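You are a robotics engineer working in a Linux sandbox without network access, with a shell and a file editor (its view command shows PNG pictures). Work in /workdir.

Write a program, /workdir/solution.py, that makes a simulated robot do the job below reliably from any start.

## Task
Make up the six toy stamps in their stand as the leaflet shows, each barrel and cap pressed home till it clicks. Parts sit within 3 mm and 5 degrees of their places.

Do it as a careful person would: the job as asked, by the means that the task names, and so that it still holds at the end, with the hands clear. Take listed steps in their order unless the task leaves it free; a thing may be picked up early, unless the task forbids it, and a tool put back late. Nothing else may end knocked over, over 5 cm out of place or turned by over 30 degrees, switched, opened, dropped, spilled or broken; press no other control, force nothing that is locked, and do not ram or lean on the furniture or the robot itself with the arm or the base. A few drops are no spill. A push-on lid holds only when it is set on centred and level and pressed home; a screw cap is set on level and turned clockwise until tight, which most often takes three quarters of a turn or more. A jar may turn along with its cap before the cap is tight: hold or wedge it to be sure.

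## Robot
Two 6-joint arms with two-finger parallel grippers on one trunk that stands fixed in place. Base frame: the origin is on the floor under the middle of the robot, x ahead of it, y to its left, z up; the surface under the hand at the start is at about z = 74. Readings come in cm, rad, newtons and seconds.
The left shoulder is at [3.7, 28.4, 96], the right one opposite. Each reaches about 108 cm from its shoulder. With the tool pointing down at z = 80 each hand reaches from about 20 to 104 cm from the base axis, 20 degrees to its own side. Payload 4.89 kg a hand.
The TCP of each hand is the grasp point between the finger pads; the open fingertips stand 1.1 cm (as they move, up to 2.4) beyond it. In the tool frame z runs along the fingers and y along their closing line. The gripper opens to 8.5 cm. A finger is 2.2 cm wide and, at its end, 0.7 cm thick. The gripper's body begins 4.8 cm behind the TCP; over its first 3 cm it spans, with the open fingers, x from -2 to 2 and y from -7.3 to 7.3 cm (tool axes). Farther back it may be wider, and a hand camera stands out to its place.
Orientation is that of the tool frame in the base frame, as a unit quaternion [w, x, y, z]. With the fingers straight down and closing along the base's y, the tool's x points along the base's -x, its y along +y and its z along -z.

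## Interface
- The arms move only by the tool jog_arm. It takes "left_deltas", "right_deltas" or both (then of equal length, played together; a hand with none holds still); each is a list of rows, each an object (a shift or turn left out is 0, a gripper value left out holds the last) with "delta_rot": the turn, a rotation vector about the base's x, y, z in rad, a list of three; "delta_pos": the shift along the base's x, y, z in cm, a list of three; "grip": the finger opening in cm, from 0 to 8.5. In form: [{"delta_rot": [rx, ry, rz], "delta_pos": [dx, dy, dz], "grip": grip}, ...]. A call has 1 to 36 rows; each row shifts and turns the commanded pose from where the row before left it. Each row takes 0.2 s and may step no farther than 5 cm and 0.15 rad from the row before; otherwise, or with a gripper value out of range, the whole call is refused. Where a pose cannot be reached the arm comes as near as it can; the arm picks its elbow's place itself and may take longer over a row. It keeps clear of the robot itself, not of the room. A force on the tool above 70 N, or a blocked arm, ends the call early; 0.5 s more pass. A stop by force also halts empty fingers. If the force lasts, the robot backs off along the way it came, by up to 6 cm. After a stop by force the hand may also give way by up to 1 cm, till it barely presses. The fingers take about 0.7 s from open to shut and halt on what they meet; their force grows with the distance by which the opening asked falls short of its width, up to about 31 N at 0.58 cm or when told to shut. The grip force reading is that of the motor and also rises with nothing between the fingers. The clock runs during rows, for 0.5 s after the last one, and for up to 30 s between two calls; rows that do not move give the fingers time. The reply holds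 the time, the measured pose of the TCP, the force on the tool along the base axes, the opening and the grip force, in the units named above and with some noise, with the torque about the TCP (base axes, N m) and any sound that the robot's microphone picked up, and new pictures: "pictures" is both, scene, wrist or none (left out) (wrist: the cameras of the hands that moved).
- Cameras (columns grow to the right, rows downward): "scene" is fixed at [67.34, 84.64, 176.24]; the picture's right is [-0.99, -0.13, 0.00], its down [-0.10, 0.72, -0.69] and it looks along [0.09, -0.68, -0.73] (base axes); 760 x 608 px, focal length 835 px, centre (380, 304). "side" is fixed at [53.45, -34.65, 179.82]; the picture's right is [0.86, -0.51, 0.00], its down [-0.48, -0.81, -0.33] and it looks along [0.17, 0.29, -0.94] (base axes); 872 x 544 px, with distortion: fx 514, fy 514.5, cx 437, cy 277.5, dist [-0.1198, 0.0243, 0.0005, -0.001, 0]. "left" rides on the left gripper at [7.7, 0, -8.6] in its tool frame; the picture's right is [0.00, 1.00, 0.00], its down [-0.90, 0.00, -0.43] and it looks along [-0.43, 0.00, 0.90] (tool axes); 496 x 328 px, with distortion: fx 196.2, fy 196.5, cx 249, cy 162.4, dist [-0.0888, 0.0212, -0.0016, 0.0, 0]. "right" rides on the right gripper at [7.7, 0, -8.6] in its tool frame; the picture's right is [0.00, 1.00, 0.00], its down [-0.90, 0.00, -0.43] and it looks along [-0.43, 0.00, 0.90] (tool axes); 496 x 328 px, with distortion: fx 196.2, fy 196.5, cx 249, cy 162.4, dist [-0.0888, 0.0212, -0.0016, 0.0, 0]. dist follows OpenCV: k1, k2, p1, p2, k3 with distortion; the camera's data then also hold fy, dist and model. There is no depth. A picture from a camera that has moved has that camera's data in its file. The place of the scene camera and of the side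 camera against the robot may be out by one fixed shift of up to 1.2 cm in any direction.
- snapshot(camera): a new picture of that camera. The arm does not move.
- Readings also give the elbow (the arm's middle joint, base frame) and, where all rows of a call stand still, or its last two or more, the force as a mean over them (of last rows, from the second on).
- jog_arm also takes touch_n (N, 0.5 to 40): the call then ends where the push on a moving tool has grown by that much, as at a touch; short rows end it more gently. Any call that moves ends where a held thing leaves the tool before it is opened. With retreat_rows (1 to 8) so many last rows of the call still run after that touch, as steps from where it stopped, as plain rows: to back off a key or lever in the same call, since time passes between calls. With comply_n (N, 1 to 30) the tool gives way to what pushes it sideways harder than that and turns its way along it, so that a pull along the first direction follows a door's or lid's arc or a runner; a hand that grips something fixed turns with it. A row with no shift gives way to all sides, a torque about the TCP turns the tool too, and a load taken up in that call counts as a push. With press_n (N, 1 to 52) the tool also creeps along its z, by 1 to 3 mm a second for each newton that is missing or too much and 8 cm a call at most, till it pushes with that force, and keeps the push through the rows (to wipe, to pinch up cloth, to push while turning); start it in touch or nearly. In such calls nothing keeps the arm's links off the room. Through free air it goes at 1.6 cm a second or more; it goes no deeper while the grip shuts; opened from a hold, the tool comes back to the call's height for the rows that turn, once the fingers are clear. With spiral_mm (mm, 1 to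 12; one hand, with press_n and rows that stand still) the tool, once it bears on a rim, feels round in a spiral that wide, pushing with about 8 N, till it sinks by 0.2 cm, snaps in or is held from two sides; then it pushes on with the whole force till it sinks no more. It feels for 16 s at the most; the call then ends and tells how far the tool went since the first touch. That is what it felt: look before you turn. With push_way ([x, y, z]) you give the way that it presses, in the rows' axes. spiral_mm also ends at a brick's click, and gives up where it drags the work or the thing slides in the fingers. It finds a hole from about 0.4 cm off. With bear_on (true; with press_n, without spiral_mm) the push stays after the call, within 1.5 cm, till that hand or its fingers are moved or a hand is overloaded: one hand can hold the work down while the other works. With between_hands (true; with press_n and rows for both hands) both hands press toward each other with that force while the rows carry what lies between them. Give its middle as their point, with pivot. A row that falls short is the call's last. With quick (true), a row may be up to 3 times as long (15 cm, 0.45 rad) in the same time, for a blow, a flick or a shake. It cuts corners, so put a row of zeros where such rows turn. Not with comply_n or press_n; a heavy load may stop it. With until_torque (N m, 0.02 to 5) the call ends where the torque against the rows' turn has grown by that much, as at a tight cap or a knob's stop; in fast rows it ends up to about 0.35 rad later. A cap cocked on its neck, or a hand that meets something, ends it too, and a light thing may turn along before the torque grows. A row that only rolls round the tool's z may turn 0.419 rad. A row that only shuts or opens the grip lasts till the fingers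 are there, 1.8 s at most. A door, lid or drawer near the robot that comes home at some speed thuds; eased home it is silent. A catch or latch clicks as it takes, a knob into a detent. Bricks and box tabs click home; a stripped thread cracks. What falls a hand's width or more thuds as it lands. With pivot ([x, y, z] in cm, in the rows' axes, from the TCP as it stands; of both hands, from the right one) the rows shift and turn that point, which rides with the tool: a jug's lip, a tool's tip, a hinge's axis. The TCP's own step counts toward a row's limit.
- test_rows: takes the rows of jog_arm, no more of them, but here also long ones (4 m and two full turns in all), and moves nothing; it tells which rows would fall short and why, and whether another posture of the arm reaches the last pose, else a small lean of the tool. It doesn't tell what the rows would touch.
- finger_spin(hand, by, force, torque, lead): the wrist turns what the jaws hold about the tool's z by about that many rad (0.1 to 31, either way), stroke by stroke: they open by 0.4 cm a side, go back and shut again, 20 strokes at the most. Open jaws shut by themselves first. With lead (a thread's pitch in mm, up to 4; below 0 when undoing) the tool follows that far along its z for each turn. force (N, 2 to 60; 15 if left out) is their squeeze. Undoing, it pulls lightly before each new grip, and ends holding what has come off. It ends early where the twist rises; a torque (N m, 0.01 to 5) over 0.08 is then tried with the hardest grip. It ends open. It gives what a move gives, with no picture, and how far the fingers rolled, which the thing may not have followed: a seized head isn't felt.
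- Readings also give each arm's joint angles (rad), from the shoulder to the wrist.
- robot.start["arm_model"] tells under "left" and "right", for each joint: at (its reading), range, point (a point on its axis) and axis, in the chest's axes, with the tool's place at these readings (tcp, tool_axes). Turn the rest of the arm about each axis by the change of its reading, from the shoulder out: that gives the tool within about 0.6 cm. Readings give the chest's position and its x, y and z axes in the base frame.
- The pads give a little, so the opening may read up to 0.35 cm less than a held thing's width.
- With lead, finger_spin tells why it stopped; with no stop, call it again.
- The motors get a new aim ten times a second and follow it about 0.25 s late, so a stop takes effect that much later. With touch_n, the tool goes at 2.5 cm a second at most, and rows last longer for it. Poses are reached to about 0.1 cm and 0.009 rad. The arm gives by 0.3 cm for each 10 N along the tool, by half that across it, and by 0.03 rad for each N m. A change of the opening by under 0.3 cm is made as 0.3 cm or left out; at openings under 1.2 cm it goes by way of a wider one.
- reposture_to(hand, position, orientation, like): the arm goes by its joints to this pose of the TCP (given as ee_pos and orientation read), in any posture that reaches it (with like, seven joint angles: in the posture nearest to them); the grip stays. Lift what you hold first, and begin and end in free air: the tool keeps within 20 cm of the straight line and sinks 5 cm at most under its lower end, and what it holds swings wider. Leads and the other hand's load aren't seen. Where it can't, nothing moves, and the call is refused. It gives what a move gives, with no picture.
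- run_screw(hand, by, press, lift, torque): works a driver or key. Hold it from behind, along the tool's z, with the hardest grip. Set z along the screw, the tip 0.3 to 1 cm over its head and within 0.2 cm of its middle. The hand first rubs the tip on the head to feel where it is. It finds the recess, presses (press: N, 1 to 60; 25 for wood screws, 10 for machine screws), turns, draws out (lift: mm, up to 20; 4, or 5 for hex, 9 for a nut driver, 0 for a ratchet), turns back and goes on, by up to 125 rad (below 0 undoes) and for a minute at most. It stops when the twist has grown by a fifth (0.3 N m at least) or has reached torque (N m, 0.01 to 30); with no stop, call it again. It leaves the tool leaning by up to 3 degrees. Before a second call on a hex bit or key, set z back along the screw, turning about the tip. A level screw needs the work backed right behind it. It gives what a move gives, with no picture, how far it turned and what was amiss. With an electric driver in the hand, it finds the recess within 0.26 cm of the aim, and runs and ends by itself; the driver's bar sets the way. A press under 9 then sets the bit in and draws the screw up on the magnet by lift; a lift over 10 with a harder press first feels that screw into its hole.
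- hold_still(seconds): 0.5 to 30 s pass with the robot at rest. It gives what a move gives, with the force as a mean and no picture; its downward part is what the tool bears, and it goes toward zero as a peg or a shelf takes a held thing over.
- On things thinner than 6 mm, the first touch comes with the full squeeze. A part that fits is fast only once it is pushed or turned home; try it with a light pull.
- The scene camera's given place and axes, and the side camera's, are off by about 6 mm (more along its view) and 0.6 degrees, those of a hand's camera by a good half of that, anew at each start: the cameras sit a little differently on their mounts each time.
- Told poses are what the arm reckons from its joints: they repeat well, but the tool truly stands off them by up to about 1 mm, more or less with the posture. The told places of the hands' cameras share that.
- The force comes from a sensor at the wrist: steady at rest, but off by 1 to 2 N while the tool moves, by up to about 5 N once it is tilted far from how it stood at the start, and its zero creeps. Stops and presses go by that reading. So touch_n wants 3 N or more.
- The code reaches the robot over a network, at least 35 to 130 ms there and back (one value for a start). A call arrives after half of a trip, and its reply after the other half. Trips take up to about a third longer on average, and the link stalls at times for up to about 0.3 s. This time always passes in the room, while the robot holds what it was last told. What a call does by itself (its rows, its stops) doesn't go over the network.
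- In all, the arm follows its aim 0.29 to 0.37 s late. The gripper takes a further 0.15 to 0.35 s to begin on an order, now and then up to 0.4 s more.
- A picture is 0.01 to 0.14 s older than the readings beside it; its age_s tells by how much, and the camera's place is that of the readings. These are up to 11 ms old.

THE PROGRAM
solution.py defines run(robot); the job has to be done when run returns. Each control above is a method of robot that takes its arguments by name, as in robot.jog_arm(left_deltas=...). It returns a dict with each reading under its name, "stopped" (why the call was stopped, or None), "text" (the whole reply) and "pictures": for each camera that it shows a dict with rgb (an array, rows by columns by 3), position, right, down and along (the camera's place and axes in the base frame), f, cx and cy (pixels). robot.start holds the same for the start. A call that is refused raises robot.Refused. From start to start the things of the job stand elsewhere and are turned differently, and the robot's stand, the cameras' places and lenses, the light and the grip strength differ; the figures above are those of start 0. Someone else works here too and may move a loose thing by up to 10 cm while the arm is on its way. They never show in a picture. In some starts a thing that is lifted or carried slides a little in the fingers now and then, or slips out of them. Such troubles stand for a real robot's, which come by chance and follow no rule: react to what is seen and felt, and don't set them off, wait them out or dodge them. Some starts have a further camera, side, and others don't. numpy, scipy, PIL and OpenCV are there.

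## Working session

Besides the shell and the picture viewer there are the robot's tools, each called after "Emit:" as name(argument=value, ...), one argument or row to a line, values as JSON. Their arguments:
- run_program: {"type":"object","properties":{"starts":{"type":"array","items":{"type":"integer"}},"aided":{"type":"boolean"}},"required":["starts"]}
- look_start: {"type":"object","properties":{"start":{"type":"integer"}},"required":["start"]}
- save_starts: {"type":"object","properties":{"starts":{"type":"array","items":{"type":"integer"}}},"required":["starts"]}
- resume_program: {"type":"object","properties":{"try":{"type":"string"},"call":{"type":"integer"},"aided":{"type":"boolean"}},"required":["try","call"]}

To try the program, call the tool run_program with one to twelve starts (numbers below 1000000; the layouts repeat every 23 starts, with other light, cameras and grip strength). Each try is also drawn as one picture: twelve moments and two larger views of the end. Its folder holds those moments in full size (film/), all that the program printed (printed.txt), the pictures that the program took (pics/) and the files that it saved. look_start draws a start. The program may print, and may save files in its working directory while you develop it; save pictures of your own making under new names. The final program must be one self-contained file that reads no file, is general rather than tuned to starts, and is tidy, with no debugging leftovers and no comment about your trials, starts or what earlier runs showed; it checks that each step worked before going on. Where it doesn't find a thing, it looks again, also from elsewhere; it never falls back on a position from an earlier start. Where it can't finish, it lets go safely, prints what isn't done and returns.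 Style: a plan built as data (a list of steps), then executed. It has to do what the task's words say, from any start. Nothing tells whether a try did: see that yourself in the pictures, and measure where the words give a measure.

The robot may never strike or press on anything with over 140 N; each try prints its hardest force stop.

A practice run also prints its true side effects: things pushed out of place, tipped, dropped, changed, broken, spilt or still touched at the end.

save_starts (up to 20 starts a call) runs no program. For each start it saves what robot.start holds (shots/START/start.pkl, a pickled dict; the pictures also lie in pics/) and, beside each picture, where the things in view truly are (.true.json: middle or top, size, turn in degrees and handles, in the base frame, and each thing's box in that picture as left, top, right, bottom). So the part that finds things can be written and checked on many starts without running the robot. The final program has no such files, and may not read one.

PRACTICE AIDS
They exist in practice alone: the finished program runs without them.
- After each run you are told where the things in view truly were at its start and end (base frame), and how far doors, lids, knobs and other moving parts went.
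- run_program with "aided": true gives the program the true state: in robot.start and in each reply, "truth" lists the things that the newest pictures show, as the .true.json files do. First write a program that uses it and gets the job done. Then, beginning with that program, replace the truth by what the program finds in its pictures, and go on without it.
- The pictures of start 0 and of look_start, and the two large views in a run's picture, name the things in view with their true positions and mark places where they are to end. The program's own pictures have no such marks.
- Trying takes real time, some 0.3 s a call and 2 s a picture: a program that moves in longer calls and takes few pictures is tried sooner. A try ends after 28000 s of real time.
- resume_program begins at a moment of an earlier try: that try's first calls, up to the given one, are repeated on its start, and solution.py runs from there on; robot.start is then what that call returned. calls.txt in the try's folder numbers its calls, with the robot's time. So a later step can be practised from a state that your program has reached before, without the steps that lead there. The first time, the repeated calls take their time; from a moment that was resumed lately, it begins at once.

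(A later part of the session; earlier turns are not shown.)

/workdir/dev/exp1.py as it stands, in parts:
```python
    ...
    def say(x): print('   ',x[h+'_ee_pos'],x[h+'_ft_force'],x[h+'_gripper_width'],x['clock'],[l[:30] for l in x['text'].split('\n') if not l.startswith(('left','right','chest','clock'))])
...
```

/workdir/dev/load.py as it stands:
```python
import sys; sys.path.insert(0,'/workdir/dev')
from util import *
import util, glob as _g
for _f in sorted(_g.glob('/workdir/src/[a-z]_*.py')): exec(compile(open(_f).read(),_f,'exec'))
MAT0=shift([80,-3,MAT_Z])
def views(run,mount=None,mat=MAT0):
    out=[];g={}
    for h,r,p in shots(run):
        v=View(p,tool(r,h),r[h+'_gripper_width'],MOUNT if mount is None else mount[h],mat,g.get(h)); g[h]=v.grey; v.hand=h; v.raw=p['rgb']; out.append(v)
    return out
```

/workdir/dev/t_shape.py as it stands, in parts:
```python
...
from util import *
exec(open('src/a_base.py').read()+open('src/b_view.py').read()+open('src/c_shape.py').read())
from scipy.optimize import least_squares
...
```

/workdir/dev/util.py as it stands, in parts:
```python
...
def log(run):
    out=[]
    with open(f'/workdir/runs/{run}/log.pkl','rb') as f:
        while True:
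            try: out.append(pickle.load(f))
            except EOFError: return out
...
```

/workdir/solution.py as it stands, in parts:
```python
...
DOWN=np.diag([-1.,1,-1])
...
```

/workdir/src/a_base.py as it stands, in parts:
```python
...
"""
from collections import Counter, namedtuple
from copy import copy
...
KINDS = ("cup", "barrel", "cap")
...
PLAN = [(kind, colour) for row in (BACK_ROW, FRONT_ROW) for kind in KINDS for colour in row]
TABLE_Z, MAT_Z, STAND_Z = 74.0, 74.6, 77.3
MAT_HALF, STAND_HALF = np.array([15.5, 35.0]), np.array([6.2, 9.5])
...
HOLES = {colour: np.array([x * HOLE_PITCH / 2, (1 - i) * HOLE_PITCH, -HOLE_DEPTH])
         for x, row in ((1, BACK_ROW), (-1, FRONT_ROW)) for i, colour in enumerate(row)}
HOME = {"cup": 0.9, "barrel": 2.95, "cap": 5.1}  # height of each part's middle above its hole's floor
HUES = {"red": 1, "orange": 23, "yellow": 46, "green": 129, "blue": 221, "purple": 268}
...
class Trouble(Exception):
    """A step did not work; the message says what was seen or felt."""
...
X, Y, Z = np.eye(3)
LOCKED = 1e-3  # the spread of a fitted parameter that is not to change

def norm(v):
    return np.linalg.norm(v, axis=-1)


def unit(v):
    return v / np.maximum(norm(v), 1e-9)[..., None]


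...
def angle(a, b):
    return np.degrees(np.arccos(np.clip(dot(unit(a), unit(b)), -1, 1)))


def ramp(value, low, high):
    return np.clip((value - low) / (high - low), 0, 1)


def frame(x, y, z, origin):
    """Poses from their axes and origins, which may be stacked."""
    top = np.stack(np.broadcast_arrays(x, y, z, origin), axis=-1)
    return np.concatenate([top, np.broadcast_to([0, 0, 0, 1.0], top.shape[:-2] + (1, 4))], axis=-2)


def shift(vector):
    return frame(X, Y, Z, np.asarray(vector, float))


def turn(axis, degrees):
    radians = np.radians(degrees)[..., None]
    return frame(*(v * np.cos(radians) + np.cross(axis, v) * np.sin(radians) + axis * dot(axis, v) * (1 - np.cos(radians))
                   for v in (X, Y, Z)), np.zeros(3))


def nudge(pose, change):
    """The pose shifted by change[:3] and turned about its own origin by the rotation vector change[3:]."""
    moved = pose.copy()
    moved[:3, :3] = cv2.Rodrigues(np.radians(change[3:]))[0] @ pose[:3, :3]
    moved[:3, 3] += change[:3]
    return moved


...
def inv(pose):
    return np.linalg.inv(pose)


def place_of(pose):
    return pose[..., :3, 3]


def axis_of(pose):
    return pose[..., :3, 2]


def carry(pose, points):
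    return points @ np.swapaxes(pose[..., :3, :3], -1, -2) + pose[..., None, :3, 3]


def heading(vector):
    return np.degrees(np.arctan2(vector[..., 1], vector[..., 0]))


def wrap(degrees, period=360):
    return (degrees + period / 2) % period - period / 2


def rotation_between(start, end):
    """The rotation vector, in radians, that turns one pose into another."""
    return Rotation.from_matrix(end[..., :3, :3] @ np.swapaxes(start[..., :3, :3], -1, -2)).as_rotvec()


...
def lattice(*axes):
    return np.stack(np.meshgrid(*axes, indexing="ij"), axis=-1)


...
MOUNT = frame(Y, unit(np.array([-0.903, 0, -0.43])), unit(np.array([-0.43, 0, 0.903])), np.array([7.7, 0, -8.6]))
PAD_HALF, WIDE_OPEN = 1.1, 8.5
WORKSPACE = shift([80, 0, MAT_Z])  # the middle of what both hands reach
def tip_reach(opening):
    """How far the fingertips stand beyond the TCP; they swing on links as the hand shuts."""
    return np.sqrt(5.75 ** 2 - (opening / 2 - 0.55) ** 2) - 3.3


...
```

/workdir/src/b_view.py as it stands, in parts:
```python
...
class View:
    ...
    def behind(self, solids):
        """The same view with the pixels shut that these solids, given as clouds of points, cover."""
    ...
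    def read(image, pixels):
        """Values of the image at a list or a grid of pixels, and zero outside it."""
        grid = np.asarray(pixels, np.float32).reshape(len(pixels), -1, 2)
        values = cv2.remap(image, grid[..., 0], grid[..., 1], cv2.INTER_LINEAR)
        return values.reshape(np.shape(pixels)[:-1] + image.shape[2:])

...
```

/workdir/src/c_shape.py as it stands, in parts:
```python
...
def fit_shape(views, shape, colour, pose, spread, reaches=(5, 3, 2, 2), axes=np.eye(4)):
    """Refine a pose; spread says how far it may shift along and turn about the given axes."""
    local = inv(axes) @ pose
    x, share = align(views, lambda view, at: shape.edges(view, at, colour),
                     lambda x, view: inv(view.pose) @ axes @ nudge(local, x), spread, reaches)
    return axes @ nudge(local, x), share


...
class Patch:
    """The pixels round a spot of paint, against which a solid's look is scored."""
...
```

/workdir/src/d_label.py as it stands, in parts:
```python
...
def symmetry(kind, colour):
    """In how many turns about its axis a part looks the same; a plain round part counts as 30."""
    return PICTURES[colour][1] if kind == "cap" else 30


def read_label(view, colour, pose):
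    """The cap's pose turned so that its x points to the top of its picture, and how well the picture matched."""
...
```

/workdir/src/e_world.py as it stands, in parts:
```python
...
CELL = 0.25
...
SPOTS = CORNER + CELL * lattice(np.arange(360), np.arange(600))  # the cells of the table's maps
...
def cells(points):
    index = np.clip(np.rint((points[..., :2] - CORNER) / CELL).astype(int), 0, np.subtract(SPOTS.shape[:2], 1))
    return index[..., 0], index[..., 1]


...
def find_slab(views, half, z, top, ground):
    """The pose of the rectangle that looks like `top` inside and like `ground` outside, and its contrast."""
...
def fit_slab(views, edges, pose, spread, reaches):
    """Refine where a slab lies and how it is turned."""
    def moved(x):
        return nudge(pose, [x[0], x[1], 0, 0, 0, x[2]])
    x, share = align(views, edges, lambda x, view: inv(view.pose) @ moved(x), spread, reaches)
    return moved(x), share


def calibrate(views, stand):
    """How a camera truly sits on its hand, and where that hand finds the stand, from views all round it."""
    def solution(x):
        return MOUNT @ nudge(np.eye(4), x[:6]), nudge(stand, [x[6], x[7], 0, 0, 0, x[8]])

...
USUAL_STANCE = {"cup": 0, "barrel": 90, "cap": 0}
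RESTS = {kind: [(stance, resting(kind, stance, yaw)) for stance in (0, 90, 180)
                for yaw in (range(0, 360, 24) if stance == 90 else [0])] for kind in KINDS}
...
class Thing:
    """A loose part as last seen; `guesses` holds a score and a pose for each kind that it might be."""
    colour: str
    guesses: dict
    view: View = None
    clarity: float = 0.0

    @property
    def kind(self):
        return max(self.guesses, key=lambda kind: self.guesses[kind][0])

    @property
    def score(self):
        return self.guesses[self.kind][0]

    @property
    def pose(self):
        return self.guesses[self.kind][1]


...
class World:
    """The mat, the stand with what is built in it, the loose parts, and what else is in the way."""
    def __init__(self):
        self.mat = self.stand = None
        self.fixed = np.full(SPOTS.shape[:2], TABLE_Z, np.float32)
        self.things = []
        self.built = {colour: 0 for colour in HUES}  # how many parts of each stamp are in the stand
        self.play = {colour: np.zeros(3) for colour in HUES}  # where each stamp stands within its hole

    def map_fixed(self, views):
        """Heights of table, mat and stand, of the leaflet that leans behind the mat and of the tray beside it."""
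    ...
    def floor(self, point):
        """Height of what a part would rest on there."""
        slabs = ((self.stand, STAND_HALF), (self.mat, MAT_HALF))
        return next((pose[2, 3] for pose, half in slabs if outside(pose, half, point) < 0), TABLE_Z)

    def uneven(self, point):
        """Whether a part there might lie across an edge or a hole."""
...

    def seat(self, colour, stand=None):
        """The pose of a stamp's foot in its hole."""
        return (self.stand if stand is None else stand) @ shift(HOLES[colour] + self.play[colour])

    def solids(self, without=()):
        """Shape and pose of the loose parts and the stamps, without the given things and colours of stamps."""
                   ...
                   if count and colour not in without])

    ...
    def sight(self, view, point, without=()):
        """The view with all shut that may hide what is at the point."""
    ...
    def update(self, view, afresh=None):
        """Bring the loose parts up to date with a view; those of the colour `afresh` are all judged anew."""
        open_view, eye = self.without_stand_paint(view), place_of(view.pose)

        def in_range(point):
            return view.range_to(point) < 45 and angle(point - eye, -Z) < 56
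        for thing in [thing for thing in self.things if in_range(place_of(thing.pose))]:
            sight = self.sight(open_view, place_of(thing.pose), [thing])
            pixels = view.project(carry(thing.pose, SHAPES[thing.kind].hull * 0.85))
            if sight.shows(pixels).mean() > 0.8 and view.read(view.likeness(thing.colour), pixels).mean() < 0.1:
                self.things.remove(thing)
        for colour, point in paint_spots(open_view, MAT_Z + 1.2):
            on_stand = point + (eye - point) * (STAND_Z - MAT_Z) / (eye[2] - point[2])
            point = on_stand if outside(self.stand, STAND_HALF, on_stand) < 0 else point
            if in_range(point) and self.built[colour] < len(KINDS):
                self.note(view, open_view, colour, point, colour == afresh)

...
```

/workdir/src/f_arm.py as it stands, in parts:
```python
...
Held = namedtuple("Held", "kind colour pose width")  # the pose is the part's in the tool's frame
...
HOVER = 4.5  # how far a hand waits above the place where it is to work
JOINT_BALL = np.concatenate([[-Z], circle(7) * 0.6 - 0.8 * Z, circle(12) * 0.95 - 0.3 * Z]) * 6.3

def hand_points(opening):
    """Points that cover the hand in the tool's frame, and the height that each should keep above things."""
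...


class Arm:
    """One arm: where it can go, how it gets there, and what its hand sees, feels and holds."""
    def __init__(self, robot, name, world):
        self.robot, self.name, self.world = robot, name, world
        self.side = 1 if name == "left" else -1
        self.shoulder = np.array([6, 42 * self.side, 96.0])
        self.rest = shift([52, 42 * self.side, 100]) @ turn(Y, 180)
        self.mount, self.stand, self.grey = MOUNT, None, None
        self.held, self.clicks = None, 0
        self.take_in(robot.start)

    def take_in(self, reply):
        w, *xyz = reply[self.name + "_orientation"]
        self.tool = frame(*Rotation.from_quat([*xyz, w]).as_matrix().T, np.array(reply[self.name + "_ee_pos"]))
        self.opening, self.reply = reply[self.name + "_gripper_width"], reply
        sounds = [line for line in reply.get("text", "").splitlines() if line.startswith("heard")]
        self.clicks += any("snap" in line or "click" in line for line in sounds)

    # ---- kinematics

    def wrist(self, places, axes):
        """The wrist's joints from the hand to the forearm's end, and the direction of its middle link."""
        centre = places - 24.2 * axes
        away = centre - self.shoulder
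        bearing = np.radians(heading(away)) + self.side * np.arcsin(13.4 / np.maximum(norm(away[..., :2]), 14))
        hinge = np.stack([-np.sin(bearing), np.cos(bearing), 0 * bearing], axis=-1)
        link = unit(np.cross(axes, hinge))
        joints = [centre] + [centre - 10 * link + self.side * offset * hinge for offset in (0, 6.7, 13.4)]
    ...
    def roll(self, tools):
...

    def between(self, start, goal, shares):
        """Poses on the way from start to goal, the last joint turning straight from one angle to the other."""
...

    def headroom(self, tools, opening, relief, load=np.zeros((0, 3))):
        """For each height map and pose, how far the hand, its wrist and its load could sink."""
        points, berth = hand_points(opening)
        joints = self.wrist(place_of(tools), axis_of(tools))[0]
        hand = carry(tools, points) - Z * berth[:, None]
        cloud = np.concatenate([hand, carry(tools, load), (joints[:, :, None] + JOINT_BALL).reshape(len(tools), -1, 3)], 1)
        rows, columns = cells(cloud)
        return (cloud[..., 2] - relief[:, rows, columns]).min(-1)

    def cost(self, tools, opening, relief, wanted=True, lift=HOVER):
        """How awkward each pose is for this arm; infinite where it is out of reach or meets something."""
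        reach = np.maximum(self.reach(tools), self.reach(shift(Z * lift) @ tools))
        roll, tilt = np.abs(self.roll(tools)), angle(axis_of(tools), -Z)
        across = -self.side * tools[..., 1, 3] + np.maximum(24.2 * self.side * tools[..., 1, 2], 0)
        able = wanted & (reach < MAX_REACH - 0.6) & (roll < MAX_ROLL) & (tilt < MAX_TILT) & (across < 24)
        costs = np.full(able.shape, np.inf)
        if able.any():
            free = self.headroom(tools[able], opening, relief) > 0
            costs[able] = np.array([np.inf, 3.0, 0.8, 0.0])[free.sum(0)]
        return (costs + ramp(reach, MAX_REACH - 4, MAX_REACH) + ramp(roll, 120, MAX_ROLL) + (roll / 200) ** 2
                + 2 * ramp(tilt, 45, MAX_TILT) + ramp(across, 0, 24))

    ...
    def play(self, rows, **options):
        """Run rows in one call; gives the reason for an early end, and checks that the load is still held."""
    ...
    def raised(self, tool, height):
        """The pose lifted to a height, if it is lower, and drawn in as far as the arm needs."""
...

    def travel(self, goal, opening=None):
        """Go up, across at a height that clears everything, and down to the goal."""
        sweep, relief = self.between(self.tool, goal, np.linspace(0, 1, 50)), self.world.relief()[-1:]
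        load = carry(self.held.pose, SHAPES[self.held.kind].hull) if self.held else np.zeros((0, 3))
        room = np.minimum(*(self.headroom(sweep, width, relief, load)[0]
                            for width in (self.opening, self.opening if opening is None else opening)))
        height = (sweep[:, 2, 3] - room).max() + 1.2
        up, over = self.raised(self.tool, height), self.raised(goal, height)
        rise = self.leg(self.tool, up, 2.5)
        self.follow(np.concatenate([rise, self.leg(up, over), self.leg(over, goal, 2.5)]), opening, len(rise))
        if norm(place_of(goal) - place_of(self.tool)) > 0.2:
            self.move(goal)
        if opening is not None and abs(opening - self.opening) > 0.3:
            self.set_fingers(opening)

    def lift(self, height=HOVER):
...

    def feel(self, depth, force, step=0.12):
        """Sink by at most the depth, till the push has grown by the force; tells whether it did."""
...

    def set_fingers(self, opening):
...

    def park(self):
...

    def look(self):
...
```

```bash
cd /workdir; python - <<'EOF'
import re
def sub(f,a,b,n=1):
    s=open(f).read(); assert a in s,(f,a); open(f,'w').write(s.replace(a,b) if n==0 else s.replace(a,b,n))
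e='src/e_world.py'
sub(e,"""        self.play = {colour: np.zeros(3) for colour in HUES}  # where each stamp stands within its hole
""","")
sub(e,'''    def seat(self, colour, stand=None):
        """The pose of a stamp's foot in its hole."""
        return (self.stand if stand is None else stand) @ shift(HOLES[colour] + self.play[colour])
''','''    def seat(self, colour):
        """The pose of a stamp's foot in its hole."""
        return self.stand @ shift(HOLES[colour])
''')
sub(e,'''            if in_range(point) and self.built[colour] < len(KINDS):
''','''            in_the_open = self.fixed[cells(point)] < self.floor(point) + 3
            if in_range(point) and in_the_open and self.built[colour] < len(KINDS):
''')
sub('src/a_base.py','''LOCKED = 1e-3''','''LOCKED = 1e-3''')
f='src/f_arm.py'
sub(f,"self.mount, self.stand, self.grey = MOUNT, None, None","self.mount, self.grey = MOUNT, None")
sub(f,"@ turn(Y, 180)\n        self.mount","@ DOWN\n        self.mount")
sub(f,"JOINT_BALL =","DOWN, NO_LOAD = turn(Y, 180), np.zeros((0, 3))\nJOINT_BALL =")
sub(f,"def headroom(self, tools, opening, relief, load=np.zeros((0, 3))):","def headroom(self, tools, opening, relief, load):")
sub(f,"def cost(self, tools, opening, relief, wanted=True, lift=HOVER):","def cost(self, tools, opening, relief, wanted=True, lift=HOVER, load=NO_LOAD):")
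sub(f,"free = self.headroom(tools[able], opening, relief) > 0","free = self.headroom(tools[able], opening, relief, load) > 0")
sub(f,"""        load = carry(self.held.pose, SHAPES[self.held.kind].hull) if self.held else np.zeros((0, 3))
        room = np.minimum(*(self.headroom(sweep, width, relief, load)[0]""","""        room = np.minimum(*(self.headroom(sweep, width, relief, self.load)[0]""")
sub(f,"""    # ---- kinematics
""","""    @property
    def load(self):
        return carry(self.held.pose, SHAPES[self.held.kind].hull) if self.held else NO_LOAD

    # ---- kinematics
""")
EOF
cat > src/g_plan.py <<'EOF'
# ----------------------------------------------------------------------------- choosing holds and viewpoints

Grip = namedtuple("Grip", "width holds penalties")  # holds are poses of the tool in the part's frame
Move = namedtuple("Move", "cost arm width hold stop")  # stop is a pose on the mat, or None to go straight home

SPINS = turn(Z, np.arange(0, 360, 12))
SLACK, SQUEEZE = 1.0, 0.8  # how far the fingers open beyond a part's width, and are asked to shut within it
DETOUR = 3.5  # the cost of setting a part down on the way to take it anew


def wall_grip(kind, width, wall, lowest):
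    """Holds across a part at every lean to its axis, the pads covering as much of its wall as they can.

    The pads keep off the table however the part rests, and above the given height when it is upright.
    """
    shape, leans, holds = SHAPES[kind], np.arange(-174, 181, 6), []
    ends = lattice(np.arange(-1.5, 1.5, 0.05), [0], np.arange(-2.2, 2.2, 0.05)).reshape(-1, 3)
    line = np.linspace(*wall, 20)[:, None] * Z
    for lean in leans:
        tool = turn(Y, 180 - lean)
        x, _, z = (ends[:, None] + PAD_HALF * np.outer([-1, 1], tool[:3, 0])).T
        too_deep = ((z < lowest) & (abs(lean) <= 60) | (z > shape.half - 0.3) & (abs(lean) >= 120)
                    | (x * np.sign(lean) > shape.radius - 0.4) & (30 <= abs(lean) <= 150))
        across, _, along = ((line - ends[:, None]) @ tool[:3, :3]).T
        cover = np.sqrt(np.maximum(np.minimum(PAD_HALF - np.abs(across), -along), 0)).sum(0)
        holds.append(shift(ends[np.argmax(cover * ~too_deep.any(0))]) @ tool @ shift(-Z * tip_reach(width)))
    penalties = np.zeros(len(leans)) if kind == "barrel" else (np.clip(leans, -60, 60) / np.where(leans > 0, 25, 35)) ** 2
    return Grip(width, np.array(holds), penalties)


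END_GRIP = Grip(4.5, np.array([frame(-side * Y, -side * Z, X, X * (1.0 - tip_reach(4.5))) for side in (-1, 1)]), np.full(2, 2.0))
GRIPS = {"cup": [wall_grip("cup", 3.3, (-0.82, 0.82), -0.05)],
         "barrel": [wall_grip("barrel", 3.25, (-1.1, 1.43), -0.95), END_GRIP],
         "cap": [wall_grip("cap", 3.0, (-0.69, 0.63), -0.42)]}


def cheapest(costs, options, lack):
    """The option of least cost; if there is none, the trouble names what is lacking."""
    if not np.isfinite(np.min(costs, initial=np.inf)):
        raise Trouble(f"there is no {lack}")
    return options[np.unravel_index(np.argmin(costs), np.shape(costs))]


def free_spots(relief, count=4):
    """Places on the mat with room round them, some way apart."""
    room = cv2.distanceTransform((np.abs(relief[0] - MAT_Z) < 0.05).astype(np.uint8), cv2.DIST_L2, 5) * CELL
    merit, spots = np.where(room > 2.8, np.minimum(room, 6) - 0.06 * norm(SPOTS - WORKSPACE[:2, 3] + [6, 0]), -np.inf), []
    while len(spots) < count and np.isfinite(merit.max()):
        spots.append(np.r_[SPOTS[np.unravel_index(merit.argmax(), merit.shape)], MAT_Z])
        merit[norm(SPOTS - spots[-1][:2]) < 9] = -np.inf
    return spots


def plan_move(world, arms, thing):
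    """The best way to take a part: to bring it home at once, or to set it down first where it can be taken better."""
    kind, grips, relief = thing.kind, GRIPS[thing.kind], world.relief([thing])

    def costs(arm, grip, pose, relief):
        """For each hold and spin, how awkward it is to have the hand round the part at this pose."""
        tools = pose @ SPINS @ grip.holds[:, None]
        slant = np.abs(90 - angle(tools[..., :3, 1], Z))
        return arm.cost(tools, grip.width + SLACK, relief, slant < 20) + (slant / 10) ** 2

    def best(arm, grip, totals, stop):
        totals = totals + grip.penalties[:, None]
        hold, spin = np.unravel_index(totals.argmin(), totals.shape)
        return Move(totals.min(), arm, grip.width, SPINS[spin] @ grip.holds[hold], stop)

    def straight(pose, turns):
        """The best move home for a part that may arrive there in so many turns about its axis."""
        if kind == "cap" and angle(axis_of(pose), Z) > 35:
            return Move(np.inf, *[None] * 4)
        moves = [best(arm, grips[0], costs(arm, grips[0], pose, relief)
                      + np.tile(at_home.reshape(len(at_home), turns, -1).min(1), turns), None)
                 for arm, at_home in zip(arms, home_costs)]
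        return min(moves, key=lambda move: move.cost)
    home, home_relief = world.seat(thing.colour) @ shift(Z * HOME[kind]), world.relief([thing, thing.colour])
    home_costs = [costs(arm, grips[0], home, home_relief) for arm in arms]
    moves = [straight(thing.pose, symmetry(kind, thing.colour))]
    if moves[0].cost > DETOUR + 1:
        takes = [(arm, grip, costs(arm, grip, thing.pose, relief)) for arm in arms for grip in grips]
        for spot in free_spots(relief):
            for stance, rest in RESTS[kind]:
                if stance == USUAL_STANCE[kind] or stance == 90 and angle(axis_of(thing.pose), Z) > 135:
                    stop = shift(spot) @ rest
                    onward = DETOUR + min(straight(stop, len(SPINS)).cost, 20)
                    moves += [best(arm, grip, take + costs(arm, grip, stop, relief).min(1)[:, None] + onward, stop)
                              for arm, grip, take in takes if np.isfinite(take.min())]
    return moves[cheapest([move.cost for move in moves], np.arange(len(moves)), f"room to take the {thing.colour} {kind}")]


def view_cost(eyes, point, relief):
    """How poor a view of the point each place gives, by its slant and by what stands in between."""
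    towards = unit(eyes - point)
    line = point + towards[..., None, :] * np.arange(3.5, 10)[:, None]
    hidden = (line[..., 2] < relief[-1][cells(line)]).any(-1)
    return ((angle(towards, Z) - 22) / 18) ** 2 + 2 * hidden


def vantage(world, arms, point, earlier=None):
    """An arm and a pose from which its camera has a close look at the point, other than an earlier view's."""
    relief, costs, poses = world.relief(), [], []
    for arm in arms:
        leans = turn(unit(np.cross(point - arm.shoulder, Z)), np.arange(0, 37, 12))
        tools = shift(point) @ leans[:, None] @ SPINS @ DOWN @ shift([-1.24, 0, -9.3])
        eyes = place_of(tools @ arm.mount)
        effort = np.abs(arm.roll(tools) - arm.roll(arm.tool)) / 400 + norm(point - place_of(arm.tool)) / 60
        repeat = 0 if earlier is None else 2 * ramp(angle(eyes - point, place_of(earlier.pose) - point), 35, 15)
        costs.append(arm.cost(tools, WIDE_OPEN, relief, lift=0) + view_cost(eyes, point, relief) + effort + repeat)
        poses.append(tools)
    tool = cheapest(costs, np.array(poses), f"place from which to look at {point.round()}")
    return arms[np.argmin([cost.min() for cost in costs])], tool


def seat_vantage(world, arm, goal, point):
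    """A pose near the goal, turned like it, from which the camera sees the point past the hand and its load."""
    offsets = lattice(np.arange(-6, 6.1, 1.5), np.arange(-6, 6.1, 1.5), [3.5, 6, 8.5]).reshape(-1, 3)
    tools, relief = shift(offsets) @ goal, world.relief()
    seen = carry(inv(tools @ arm.mount), point[None])
    own = carry(inv(arm.mount), np.concatenate([arm.load, hand_points(arm.opening)[0]]))
    free = angle(seen, own[own[:, 2] > 3]).min(1) - np.degrees(1.8 / norm(seen[:, 0]))
    costs = (arm.cost(tools, arm.opening, relief, lift=0, load=arm.load) + 0.5 * view_cost(place_of(tools @ arm.mount), point, relief)
             + 4 * ramp(free, 1.5, -10) + 4 * ramp(angle(seen[:, 0], Z), 24, 36) + norm(offsets) / 8)
    return cheapest(costs, tools, "place from which to see the seat")
EOF
cat > src/h_job.py <<'EOF'
# ----------------------------------------------------------------------------- the work

ENTRY = {"cup": 0.7, "barrel": 1.12, "cap": 0.82}  # how far above home each part meets the rim of its seat
TOUCH, CAP_PUSH, PRESSES = 4, 16, (24, 36)  # newtons
TRIES = 6


class Job:
    """The steps of the plan, each of which checks its own outcome."""

    def __init__(self, robot):
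        self.world = World()
        self.arms = [Arm(robot, name, self.world) for name in ("left", "right")]
        self.surveys = 0

    def use(self, arm):
        """Clear the table for one arm."""
        for other in self.arms:
            if other is not arm:
                other.park()

    # ---- looking

    def survey(self):
        """For each arm, views of its half of the table, from other places each time."""
        x, y, yaw = ((0, 0, 0), (4, -5, -60), (-3, -2, 45))[self.surveys % 3]
        self.surveys += 1
        views = {}
        for arm in self.arms:
            self.use(arm)
            views[arm] = []
            for ahead, aside in ((66, 40), (66, 21), (66, 2), (83, 2), (83, 21), (83, 40)):
                arm.travel(arm.raised(shift([ahead + x, arm.side * (aside + y), 95]) @ turn(Z, arm.side * yaw) @ DOWN, 0))
                views[arm].append(arm.look())
        return views

    def get_bearings(self):
        """Find mat and stand, calibrate both hand cameras on the stand, and map the table."""
        world, surveys = self.world, self.survey()
        views = sum(surveys.values(), [])
        mat, mat_contrast = find_slab(views, MAT_HALF, MAT_Z, "mat", "wood")
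        stand, stand_contrast = find_slab(views, STAND_HALF, STAND_Z, "wood", "mat")
        if min(mat_contrast, stand_contrast) < 0.8:
            raise Trouble("the mat and the stand were not both seen")
        world.mat, found = mat, []
        for arm in reversed(self.arms):
            self.use(arm)
            round_stand = [surveys[arm][2]]
            for yaw, pitch, distance in ((-75, 0, 21), (0, 0, 21), (75, 0, 21), (0, 25, 24)):
                camera = shift(place_of(stand)) @ turn(Z, yaw) @ turn(Y, -pitch) @ DOWN
                arm.travel(arm.raised(camera @ shift(-place_of(MOUNT) - distance * axis_of(MOUNT)), 0))
                round_stand.append(arm.look())
            arm.mount, stand, share = calibrate(round_stand, stand)
            if share < 0.5:
                raise Trouble(f"the {arm.name} camera saw too little of the stand's edges")
            found.append(place_of(stand))
            views += round_stand[1:]
            for view in surveys[arm] + round_stand:
                view.pose = view.tool @ arm.mount
        world.stand = shift(np.mean(found, 0) - place_of(stand)) @ stand
        world.mat = fit_slab(views, MAT_EDGES, mat, [1, 1, 2], (8, 4, 2))[0]
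        world.map_fixed(views)
        for view in views:
            world.update(view)

    def look_at(self, point, earlier=None):
        arm, tool = vantage(self.world, self.arms, point, earlier)
        self.use(arm)
        arm.travel(tool)
        return arm.look()

    def find(self, kind, colour):
        """The part as a close look shows it now; the likeliest things of its colour are looked at first."""
        world, tried = self.world, []

        def untried():
            return [thing for thing in world.things if thing.colour == colour
                    and all(norm(place_of(thing.pose) - point) > 2.5 for point in tried)]
        while untried():
            likeliest = max(untried(), key=lambda thing: 2 * thing.guesses.get(kind, [0])[0] - thing.score)
            tried.append(place_of(likeliest.pose))
            view = self.look_at(tried[-1], likeliest.view)
            world.update(view, colour)
            for thing in world.things:
                if (thing.view is view and (thing.kind, thing.colour) == (kind, colour) and thing.score > 0.42
                        and norm(place_of(thing.pose) - tried[-1]) < 2.5):
                    return self.measure(thing)
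        for view in sum(self.survey().values(), []):
            world.update(view, colour)
        raise Trouble(f"the {colour} {kind} was not found")

    def measure(self, thing):
        """Settle the tilt of a part that may lie across an edge with a second look, and read a cap's picture."""
        kind, colour, pose, views = thing.kind, thing.colour, thing.pose, [thing.view]
        if self.world.uneven(place_of(pose)):
            views.append(self.look_at(place_of(pose), thing.view))
            clear = [self.world.sight(view, place_of(pose), [thing]) for view in views]
            pose, share = fit_shape(clear, SHAPES[kind], colour, pose, [0.5, 0.5, 0.4, 8, 8, 8], (7, 4, 2, 2))
            if share < 0.4:
                raise Trouble(f"two looks at the {colour} {kind} did not agree")
        if kind == "cap" and angle(axis_of(pose), Z) < 35:
            pose, match = max((read_label(view, colour, pose) for view in views), key=lambda reading: reading[1])
            if match < 0.45:
                raise Trouble(f"the picture on the {colour} cap could not be read")
        thing.guesses = {kind: (thing.score, pose)}
        return thing

    def examine_load(self, arm, view):
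        """Measure how the part lies between the fingers now."""
        kind, colour, expected, _ = arm.held
        shape, expected = SHAPES[kind], view.tool @ expected
        patch = Patch(view, colour, place_of(expected))

        def fitted(start, spread):
            pose, share = fit_shape([view], shape, colour, start, spread, axes=view.tool)
            return 0.7 * patch.match(shape, pose)[0] + 0.3 * share, pose
        score, pose = fitted(expected, [0.1, 0.05, 0.1, 0.5, 2, 0.5])
        if score < 0.75:
            slips = lattice([-0.6, 0, 0.6], [0], [-0.5, 0, 0.6, 1.2], [0], [-24, -12, 0, 12, 24], [0]).reshape(-1, 6)
            starts = sorted((view.tool @ nudge(inv(view.tool) @ expected, slip) for slip in slips),
                            key=lambda start: -patch.match(shape, start)[0])
            slid = max((fitted(start, [0.3, 0.05, 0.3, 1, 8, 1]) for start in starts[:5]), key=lambda fit: fit[0])
            score, pose = slid if slid[0] > score + 0.05 else (score, pose)
        if score < 0.4:
            raise Trouble(f"the {colour} {kind} was not made out between the fingers")
        if kind == "cap":
            turned, match = read_label(view, colour, pose)
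            pose = turned if match > 0.55 else pose
        arm.held = arm.held._replace(pose=inv(view.tool) @ pose)

    def find_seat(self, arm, view, kind, colour):
        """The seat as this view shows it: by the stand's edges for a cup, else by what stands in the hole."""
        world, seat = self.world, self.world.seat(colour)
        view = view.behind([carry(view.tool, arm.load)])
        if kind == "cup":
            view = view.behind([carry(pose, shape.hull * 1.1) for shape, pose in world.solids(world.things)])
            stand, share = fit_slab([view], STAND_EDGES, world.stand, [0.2, 0.2, 0.2], (5, 3, 2))
            seat = stand @ shift(HOLES[colour])
        else:
            view = world.sight(view, place_of(seat) + Z * HOME[kind], [colour])
            below = STACKS[KINDS[KINDS.index(kind) - 1]]
            seat, share = fit_shape([view], below, colour, seat, [0.2, 0.2, 0.02, LOCKED, LOCKED, LOCKED])
        if share < 0.3:
            raise Trouble(f"the seat of the {colour} {kind} was not seen where it should be")
        return seat

    def inspect(self, kind, colour):
        """Look at a stamp; gives the pose of this part if it is seen upright on its seat, else None."""
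        seat = self.world.seat(colour)
        point = place_of(seat) + Z * HOME[kind]
        view = self.world.sight(self.look_at(point), point, [colour])
        patch, scores = Patch(view, colour, point), {}
        for top in KINDS[max(KINDS.index(kind) - 1, 0):KINDS.index(kind) + 1]:
            pose, share = fit_shape([view], STACKS[top], colour, seat, [0.2, 0.2, 0.05, LOCKED, LOCKED, LOCKED])
            scores[top] = 0.7 * patch.match(STACKS[top], pose)[0] + 0.3 * share
        if scores[kind] < max(0.5, *scores.values()) or norm(place_of(pose) - place_of(seat)) > 0.45:
            return None
        pose = pose @ shift(Z * HOME[kind])
        if kind == "cap":
            pose, match = read_label(view, colour, pose)
            if match < 0.45:
                raise Trouble(f"the picture on the {colour} cap could not be read")
        return pose

    # ---- handling

    def clasp(self, arm, kind, colour, hold, width):
        """Sink from above the part, and shut the fingers on it."""
        if arm.feel(HOVER, TOUCH + 1, step=0.4):
            raise Trouble(f"the fingers met something on the way down to the {colour} {kind}")
        arm.set_fingers(width - SQUEEZE)
        if abs(arm.opening - width) > 0.35:
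            reading = arm.opening
            arm.set_fingers(max(width, reading) + SLACK)
            raise Trouble(f"the fingers shut to {reading:.1f} cm, which is not the width of the {colour} {kind}")
        arm.held = Held(kind, colour, inv(hold), width)

    def take(self, thing, move):
        """Pick a part up, after a last look has shown that it is still there and the way is still free."""
        world, arm, tool, point = self.world, move.arm, thing.pose @ move.hold, place_of(thing.pose)
        self.use(arm)
        arm.travel(shift(Z * HOVER) @ tool, move.width + SLACK)
        view = arm.look()
        clear = world.sight(view, point, [thing])
        pose, share = fit_shape([clear], SHAPES[thing.kind], thing.colour, thing.pose, [0.2, 0.2, 0.1, 1, 1, 4])
        moved = share < 0.25 or norm(place_of(pose) - point) > 0.45
        world.update(view if moved else view.behind([carry(thing.pose, SHAPES[thing.kind].hull * 1.3)]))
        if moved or np.isinf(arm.cost(tool[None], arm.opening, world.relief([thing]))[0]):
            raise Trouble(f"the {thing.colour} {thing.kind}, or something beside it, has moved")
        self.clasp(arm, thing.kind, thing.colour, move.hold, move.width)
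        world.things = [other for other in world.things if other is not thing]
        arm.lift()

    def goal_for(self, arm, targets, without=(), penalties=0):
        """The best pose of the tool that brings its load to one of the targets."""
        tools = targets @ inv(arm.held.pose)
        costs = arm.cost(tools, arm.held.width + SLACK, self.world.relief(without))
        return cheapest(costs + penalties + np.abs(arm.roll(tools) - arm.roll(arm.tool)) / 600, tools,
                        f"room to set the {arm.held.colour} {arm.held.kind} down as it is held")

    def let_go(self, arm):
        width, arm.held = arm.held.width, None
        arm.set_fingers(width + SLACK)
        arm.lift()

    def set_down(self, arm, stops, penalties=0):
        """Put the load down on the mat, in the best of the given poses."""
        kind, colour = arm.held[:2]
        goal = self.goal_for(arm, stops[:, None] @ SPINS, penalties=penalties)
        arm.travel(shift(Z * 1.2) @ goal)
        arm.feel(2.5, TOUCH)
        self.world.things.append(Thing(colour, {kind: (1.0, arm.tool @ arm.held.pose)}))
        self.let_go(arm)

    def insert(self, arm):
        """Line the load up with its seat by sight, and lower it till it is felt to be in."""
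        kind, colour = arm.held[:2]
        ways = shift(Z * HOME[kind]) @ SPINS[::len(SPINS) // symmetry(kind, colour)]
        seat = self.world.seat(colour)
        for attempt in range(3):
            goal = self.goal_for(arm, seat @ ways, [colour])
            mouth = place_of(seat) + Z * (HOME[kind] + ENTRY[kind] - SHAPES[kind].half)
            arm.travel(seat_vantage(self.world, arm, goal, mouth))
            view = arm.look()
            self.examine_load(arm, view)
            seat = self.find_seat(arm, view, kind, colour)
            goal = self.goal_for(arm, seat @ ways, [colour])
            arm.travel(shift(Z * (ENTRY[kind] + 0.4)) @ goal)
            arm.move(shift(Z * (ENTRY[kind] + 0.4)) @ goal)
            arm.feel(ENTRY[kind] + 1.2, TOUCH)
            if attempt and arm.tool[2, 3] - goal[2, 3] > ENTRY[kind] - 0.4:
                arm.play([{}] * 3, press_n=8, spiral_mm=3, push_way=[0, 0, -1])
            if abs(arm.tool[2, 3] - goal[2, 3]) < ENTRY[kind] - 0.4:
                return
            arm.lift(2)
        raise Trouble(f"the {colour} {kind} did not go into its seat")

    def bring(self, kind, colour):
        """Fetch a part and leave it in its seat; tells whether it has clicked there already."""
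        for _ in range(4):
            thing = self.find(kind, colour)
            move = plan_move(self.world, self.arms, thing)
            self.take(thing, move)
            if move.stop is None:
                clicks = move.arm.clicks
                self.insert(move.arm)
                if kind == "cap" and move.arm.clicks == clicks:
                    move.arm.feel(1.8, CAP_PUSH)
                self.let_go(move.arm)
                return move.arm.clicks > clicks
            self.examine_load(move.arm, move.arm.look())
            self.set_down(move.arm, move.stop[None])
        raise Trouble(f"no hold was found in which the {colour} {kind} can go home")

    def from_above(self, tools, opening, colour):
        """The arm and the one of these poses that are best for work on a stamp."""
        relief = self.world.relief([colour])
        costs = [arm.cost(tools, opening, relief).max(-1) + norm(place_of(tools[0, 0]) - place_of(arm.tool)) / 60
                 + np.abs(arm.roll(tools[:, 0]) - arm.roll(arm.tool)) / 400 for arm in self.arms]
        arm = self.arms[np.argmin([cost.min() for cost in costs])]
        self.use(arm)
        return arm, cheapest(costs[self.arms.index(arm)], tools, f"room for a hand over the {colour} stamp")

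    def press(self, kind, colour, pose):
        """Press a seated part home with the shut fingertips, till it clicks or is felt to be down."""
        top = shift([*pose[:2, 3], self.world.seat(colour)[2, 3] + STACKS[kind].half + tip_reach(0)])
        arm, (home,) = self.from_above((top @ SPINS @ DOWN)[:, None], 0, colour)
        arm.travel(shift(Z * 1.2) @ home, 0)
        clicks = arm.clicks
        for force in PRESSES:
            arm.feel(1.8 + 0.07 * force, force)
            gap = arm.tool[2, 3] - home[2, 3]
            arm.lift(1.2 - gap)
            if arm.clicks > clicks:
                return
        if abs(gap) > 0.1:
            raise Trouble(f"the {colour} {kind} did not click and stands {gap:.2f} cm off its height")

    def true_up(self, colour, pose):
        """Turn a finished stamp in its hole till its picture is upright."""
        for _ in range(3):
            error = wrap(heading(pose[:3, 0]) - heading(self.world.stand[:3, 0]), 360 / symmetry("cap", colour))
            if abs(error) < 2.5:
                return
            grip = GRIPS["cap"][0]
            holds = SPINS @ grip.holds[grip.penalties.argmin()]
            arm, (start, end) = self.from_above(np.stack([pose @ holds, pose @ turn(Z, -error) @ holds], axis=1), grip.width + SLACK, colour)
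            arm.travel(shift(Z * HOVER) @ start, grip.width + SLACK)
            self.clasp(arm, "cap", colour, inv(pose) @ start, grip.width)
            arm.move(end)
            self.let_go(arm)
            if (pose := self.inspect("cap", colour)) is None:
                raise Trouble(f"the {colour} cap is no longer on its stamp")
        raise Trouble(f"the picture on the {colour} cap stays crooked")

    def fit(self, kind, colour, again):
        """Put one part in its place: seated, pressed home and, if it is a cap, upright."""
        world, count = self.world, KINDS.index(kind) + 1
        pose, clicked = self.inspect(kind, colour) if again else None, False
        if pose is None:
            world.built[colour] = count - 1
            clicked = self.bring(kind, colour)
            world.built[colour] = count
            if (pose := self.inspect(kind, colour)) is None:
                raise Trouble(f"the {colour} {kind} is not seen upright on its seat")
        world.built[colour] = count
        if kind != "cup" and not clicked:
            self.press(kind, colour, pose)
            pose = self.inspect(kind, colour) if kind == "cap" else pose
        if kind == "cap":
            self.true_up(colour, pose)

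    def recover(self):
        """After trouble, get the hands clear and lay down whatever they still hold."""
        for arm in self.arms:
            if norm(place_of(arm.tool) - place_of(arm.rest)) > 1:
                with suppress(Trouble):
                    arm.lift()
            if arm.held:
                kind = arm.held.kind
                with suppress(Trouble):
                    self.examine_load(arm, arm.look())
                stops = [(shift(spot) @ rest, 5.0 * (stance != USUAL_STANCE[kind]))
                         for spot in free_spots(self.world.relief()) for stance, rest in RESTS[kind]]
                with suppress(Trouble):
                    self.set_down(arm, np.array([stop for stop, _ in stops]), np.array([[odd] for _, odd in stops]))


def run(robot):
    job = Job(robot)
    job.get_bearings()
    for kind, colour in PLAN:
        for attempt in range(TRIES):
            try:
                job.fit(kind, colour, attempt > 0)
                break
            except Trouble as trouble:
                print(f"{colour} {kind}: {trouble}")
                job.recover()
        else:
            print("not done:", kind, colour)
            break
    job.use(None)
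EOF
sed -i 's/^from collections import Counter, namedtuple/from collections import namedtuple\nfrom contextlib import suppress/' src/a_base.py
cat > dev/build.sh <<'EOF'
#!/bin/bash
# build.sh [dev]
cd /workdir
python - "$@" <<'PY'
import glob,sys
s="\n\n\n".join(open(f).read().strip("\n") for f in sorted(glob.glob('src/[a-z]_*.py')))+"\n"
for a in sys.argv[1:]: s+="\n"+open(f'dev/{a}.py').read()
open('solution.py','w').write(s)
compile(s,'solution.py','exec')
PY
wc -l solution.py
EOF
chmod +x dev/build.sh
cat > dev/t_plan.py <<'EOF'
exec(open('/workdir/dev/load.py').read())
import time
cal=pickle.load(open('/workdir/dev/cal2.pkl','rb'))
class R: pass
for i in [int(a) for a in sys.argv[1:]]:
    mounts,stands,mat=cal[i]
    V=views(f'005_start{i}',mounts,mat)
    W=World(); W.mat=mat; W.stand=stands['left']
    use=[]
    for h in('left','right'): use+=[v for v in V if v.hand==h][:7]
    W.map_fixed(use)
    for v in use: W.update(v)
    r=R(); r.start=log(f'005_start{i}')[0][2]
    arms=[Arm(r,h,W) for h in('left','right')]
    print('start',i)
    for kind,colour in PLAN:
        c=[t for t in W.things if t.kind==kind and t.colour==colour]
        if c:
            th=max(c,key=lambda t:t.score); t0=time.time()
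            try:
                m=plan_move(W,arms,th); T=th.pose@m.hold
                lean=angle(axis_of(m.hold),-Z)*np.sign(np.cross(axis_of(m.hold),-Z)@m.hold[:3,1])*-1
                print(f'  {colour:7}{kind:7}',place_of(th.pose).round(0),f'{m.cost:.1f} {m.arm.name} w{m.width} lean {lean:.0f} tilt {angle(axis_of(T),-Z):.0f} roll {m.arm.roll(T):.0f}',None if m.stop is None else place_of(m.stop).round(0),f'{time.time()-t0:.1f}s')
            except Trouble as e: print('  ',colour,kind,place_of(th.pose).round(0),e)
            W.things.remove(th)
        W.built[colour]+=1
EOF
OMP_NUM_THREADS=1 python dev/t_plan.py 1 2
```

```text
start 1
  red    cup     [79. 28. 75.] 9.3 left w3.3 lean 138 tilt 42 roll -1 [78. 16. 76.] 1.9s
  orange cup     [71.  9. 75.] 0.2 left w3.3 lean -12 tilt 12 roll -5 None 0.1s
  yellow cup     [71. -5. 75.] 0.1 right w3.3 lean -6 tilt 6 roll -5 None 0.1s
  red    barrel  [ 83. -32.  76.] 1.1 right w3.25 lean 48 tilt 45 roll 34 None 0.1s
  orange barrel  [ 84. -16.  76.] 2.4 right w3.25 lean 54 tilt 39 roll 14 None 0.1s
  yellow barrel  [ 91. -15.  76.] 4.3 right w3.25 lean -102 tilt 9 roll 34 [ 85. -16.  76.] 2.0s
  red    cap     [72. 21. 75.] 0.1 left w3.0 lean -6 tilt 6 roll 18 None 0.1s
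  orange cap     [97.  3. 75.] 4.5 left w3.0 lean -24 tilt 24 roll 21 None 0.1s
  yellow cap     [90. 13. 75.] 1.0 left w3.0 lean -18 tilt 18 roll -61 None 0.1s
  green  cup     [86. 23. 75.] 0.0 left w3.3 lean -0 tilt 0 roll -4 None 0.1s
  blue   cup     [71. 30. 76.] 0.0 left w3.3 lean -0 tilt 0 roll 1 None 0.1s
  purple cup     [96. 16. 75.] 0.8 left w3.3 lean -18 tilt 18 roll 4 None 0.1s
  green  barrel  [95. -8. 76.] 10.3 right w4.5 lean -0 tilt 12 roll -20 [ 85. -16.  76.] 1.1s
  blue   barrel  [93. 22. 76.] 0.9 left w3.25 lean -48 tilt 45 roll -88 None 0.1s
  purple barrel  [ 72. -15.  76.] 0.8 right w3.25 lean -48 tilt 45 roll -110 None 0.1s
  blue   cap     [ 78. -15.  75.] 0.0 right w3.0 lean -0 tilt 0 roll -1 None 0.1s
   purple cap [110.  -6.  75.] there is no room to take the purple cap
start 2
  red    cup     [77. 26. 75.] 9.0 left w3.3 lean 132 tilt 48 roll -2 [68. 19. 76.] 1.7s
  orange cup     [78. 10. 75.] 0.4 left w3.3 lean -6 tilt 6 roll -2 None 0.1s
  yellow cup     [ 65. -35.  75.] 8.8 right w3.3 lean 132 tilt 47 roll 47 [ 74. -28.  76.] 1.7s
  red    barrel  [ 80. -54.  76.] 7.2 right w4.5 lean -0 tilt 12 roll 60 [ 74. -28.  76.] 1.0s
  orange barrel  [93. -3. 76.] 2.3 right w3.25 lean -54 tilt 41 roll 139 None 0.1s
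  yellow barrel  [ 88. -25.  76.] 0.6 right w3.25 lean 48 tilt 45 roll -10 None 0.1s
  red    cap     [67.  3. 75.] 0.1 left w3.0 lean -6 tilt 6 roll 2 None 0.1s
  orange cap     [ 71. -21.  75.] 0.0 right w3.0 lean -0 tilt 0 roll -6 None 0.1s
  yellow cap     [84. 27. 75.] 1.0 left w3.0 lean -18 tilt 18 roll 11 None 0.1s
  green  cup     [77. 19. 75.] 0.0 left w3.3 lean -0 tilt 0 roll 4 None 0.1s
  blue   cup     [71. 26. 75.] 0.2 left w3.3 lean -0 tilt 0 roll -3 None 0.1s
  purple cup     [85. 18. 75.] 0.5 left w3.3 lean -6 tilt 6 roll 4 None 0.1s
  green  barrel  [ 81. -25.  76.] 1.2 right w3.25 lean -48 tilt 45 roll -131 None 0.1s
  blue   barrel  [65. 12. 76.] 2.2 right w3.25 lean -48 tilt 47 roll 76 None 0.1s
  purple barrel  [66. -4. 76.] 1.0 right w3.25 lean 48 tilt 47 roll -8 None 0.1s
  green  cap     [ 92. -19.  75.] 0.1 right w3.0 lean -6 tilt 6 roll -6 None 0.1s
  blue   cap     [ 92. -39.  75.] 0.0 right w3.0 lean -0 tilt 0 roll -7 None 0.1s
  purple cap     [70. 12. 75.] 0.5 right w3.0 lean -0 tilt 0 roll 7 None 0.1s
```

```bash
cd /workdir; python - <<'EOF'
def sub(f,a,b,n=1):
    s=open(f).read(); assert a in s,(f,a); open(f,'w').write(s.replace(a,b) if n==0 else s.replace(a,b,n))
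e='src/e_world.py'
sub(e,'''            in_the_open = self.fixed[cells(point)] < self.floor(point) + 3
''','''            behind_mat = (point - place_of(self.mat)) @ self.mat[:3, 0] - MAT_HALF[0]
            in_the_open = self.fixed[cells(point)] < self.floor(point) + 3 and behind_mat < 8
''')
EOF
cat > dev/trace.py <<'EOF'

# ---- development trace ----
import time as _t, builtins as _b
def _r(x,n=2): return np.round(np.array(x,float),n).tolist()
def _wrap(cls,name,say):
    f=getattr(cls,name)
    def g(s,*a,**k):
        out=f(s,*a,**k)
        try: m=say(s,out,*a,**k)
        except Exception as e: m=repr(e)
        if m: _log(f'{name}: {m}')
        return out
    setattr(cls,name,g)
_N=[0]; _LOG=open('trace.txt','w')
def _log(m): _LOG.write(f'[{_N[0]}] {m}\n'); _LOG.flush()
def print(*a): _b.print(f'[{_N[0]}]',*a); _log('!!! '+' '.join(map(str,a)))
def _P(p): return f'{_r(place_of(p))} tilt {angle(axis_of(p),Z):.1f} ax {heading(axis_of(p)):.0f} x {heading(p[:3,0]):.1f}'
_play=Arm.play
def _pl(s,rows,**k):
    _N[0]+=1
    try: return _play(s,rows,**k)
    finally:
        r=s.reply; ex=[l for l in r['text'].split('\n') if not l.startswith(('left','right','chest','clock','picture'))]
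        if 'touch_n' in k or 'press_n' in k or r['stopped'] or ex: _log(f"   {s.name} {k} z {s.tool[2,3]:.2f} F {r[s.name+'_ft_force']} w {s.opening} {ex}"[:330])
Arm.play=_pl
_wrap(Job,'get_bearings',lambda s,o,*a:f'stand {_P(s.world.stand)} mat {_P(s.world.mat)} things {len(s.world.things)}')
_wrap(Job,'find',lambda s,o,k,c:f'{c} {k} {o.score:.2f} {_P(o.pose)}')
_pm=plan_move
def plan_move(w,a,t):
    m=_pm(w,a,t); T=t.pose@m.hold
    lean=-angle(axis_of(m.hold),-Z)*np.sign(np.cross(axis_of(m.hold),-Z)@m.hold[:3,1])
    _log(f'plan: {m.cost:.1f} {m.arm.name} w{m.width} lean {lean:.0f} tilt {angle(axis_of(T),-Z):.0f} roll {m.arm.roll(T):.0f} stop {None if m.stop is None else _r(place_of(m.stop),0)}'); return m
_ex=Job.examine_load
def _e(s,arm,view):
    b=arm.held.pose; _ex(s,arm,view); a=arm.held.pose
    _log(f'load: {arm.held.colour} {arm.held.kind} d {_r(place_of(a)-place_of(b))} rot {_r(np.degrees(rotation_between(b,a)),1)} world {_P(view.tool@a)}')
Job.examine_load=_e
_wrap(Job,'find_seat',lambda s,o,arm,v,k,c:f'{_r(place_of(o)-place_of(s.world.seat(c)))}')
_wrap(Job,'inspect',lambda s,o,k,c:f'{c} {k} '+('None' if o is None else _P(o)+f' off {_r(place_of(o)-place_of(s.world.seat(c))-Z*HOME[k])}'))
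_wrap(Job,'fit',lambda s,o,k,c,*a:f'===== {c} {k} done t={s.arms[0].reply.get("clock")},{s.arms[1].reply.get("clock")} cpu {_t.process_time():.0f}')
EOF
dev/build.sh trace rec
```

```text
1506 solution.py
```

Emit:
run_program(
  starts=[0],
  aided=true,
)

```text
start 0: the program ran to its end; ended at 299 s after 131 calls; force stops 0; side effects: none; picture: runs/011_start0/film.png
truly, at the start (base frame, cm): red dust cup middle [80.5, 17.5, 75.5], turned -146.0 degrees; orange dust cup middle [95.2, 26.4, 75.5], turned 127.0 degrees; yellow dust cup middle [86.5, -20.2, 75.5], turned 95.0 degrees; green dust cup middle [86.9, 18.7, 75.5], turned -96.0 degrees; blue dust cup middle [77.2, 26.2, 75.5], turned -40.0 degrees; purple dust cup middle [93.5, 15.5, 75.5], turned -123.0 degrees; red stamp barrel middle [82.5, -33.9, 76.2], turned 109.0 degrees; red picture cap middle [83.4, 11.5, 75.3], turned 122.0 degrees; orange stamp barrel middle [96.5, -21.9, 76.2], turned 24.0 degrees; orange picture cap middle [72.9, -3.7, 75.3], turned -116.0 degrees; yellow stamp barrel middle [77.7, -24.9, 76.2], turned -87.0 degrees; yellow picture cap middle [73.5, 3.5, 75.3], turned 110.0 degrees; green stamp barrel middle [70.5, -25.5, 76.2], turned -141.0 degrees; green picture cap middle [98.6, -4.8, 75.3], turned -180.0 degrees; blue stamp barrel middle [76.9, 9.0, 76.2], turned -147.0 degrees; blue picture cap middle [68.3, -12.1, 75.3], turned 44.0 degrees
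truly, at the end (base frame, cm): red dust cup middle [87.8, 1.3, 77.5], turned -160.0 degrees; orange dust cup middle [87.8, -4.8, 77.5], turned 103.0 degrees; yellow dust cup middle [87.8, -11.0, 77.5], turned 106.0 degrees; green dust cup middle [86.9, 18.7, 75.5], turned -96.0 degrees; blue dust cup middle [77.2, 26.2, 75.5], turned -40.0 degrees; purple dust cup middle [93.5, 15.5, 75.5], turned -123.0 degrees; red stamp barrel middle [87.8, 1.3, 79.7], turned -109.0 degrees; red picture cap middle [83.4, 11.5, 75.3], turned 122.0 degrees; orange stamp barrel middle [96.7, -22.2, 76.2], turned -46.0 degrees; orange picture cap middle [72.9, -3.7, 75.3], turned -116.0 degrees; yellow stamp barrel middle [77.9, -24.9, 76.2], turned -29.0 degrees; yellow picture cap middle [73.5, 3.5, 75.3], turned 110.0 degrees; green stamp barrel middle [70.6, -25.7, 76.2], turned -84.0 degrees; green picture cap middle [98.6, -4.8, 75.3], turned -180.0 degrees; blue stamp barrel middle [77.0, 8.8, 76.2], turned -89.0 degrees; blue picture cap middle [68.3, -12.1, 75.3], turned 44.0 degrees
[115] red barrel: there is no room for a hand over the red stamp
[117] red barrel: there is no room for a hand over the red stamp
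[120] red barrel: there is no room for a hand over the red stamp
[123] red barrel: there is no room for a hand over the red stamp
[126] red barrel: there is no room for a hand over the red stamp
[129] red barrel: there is no room for a hand over the red stamp
[130] not done: barrel red
```

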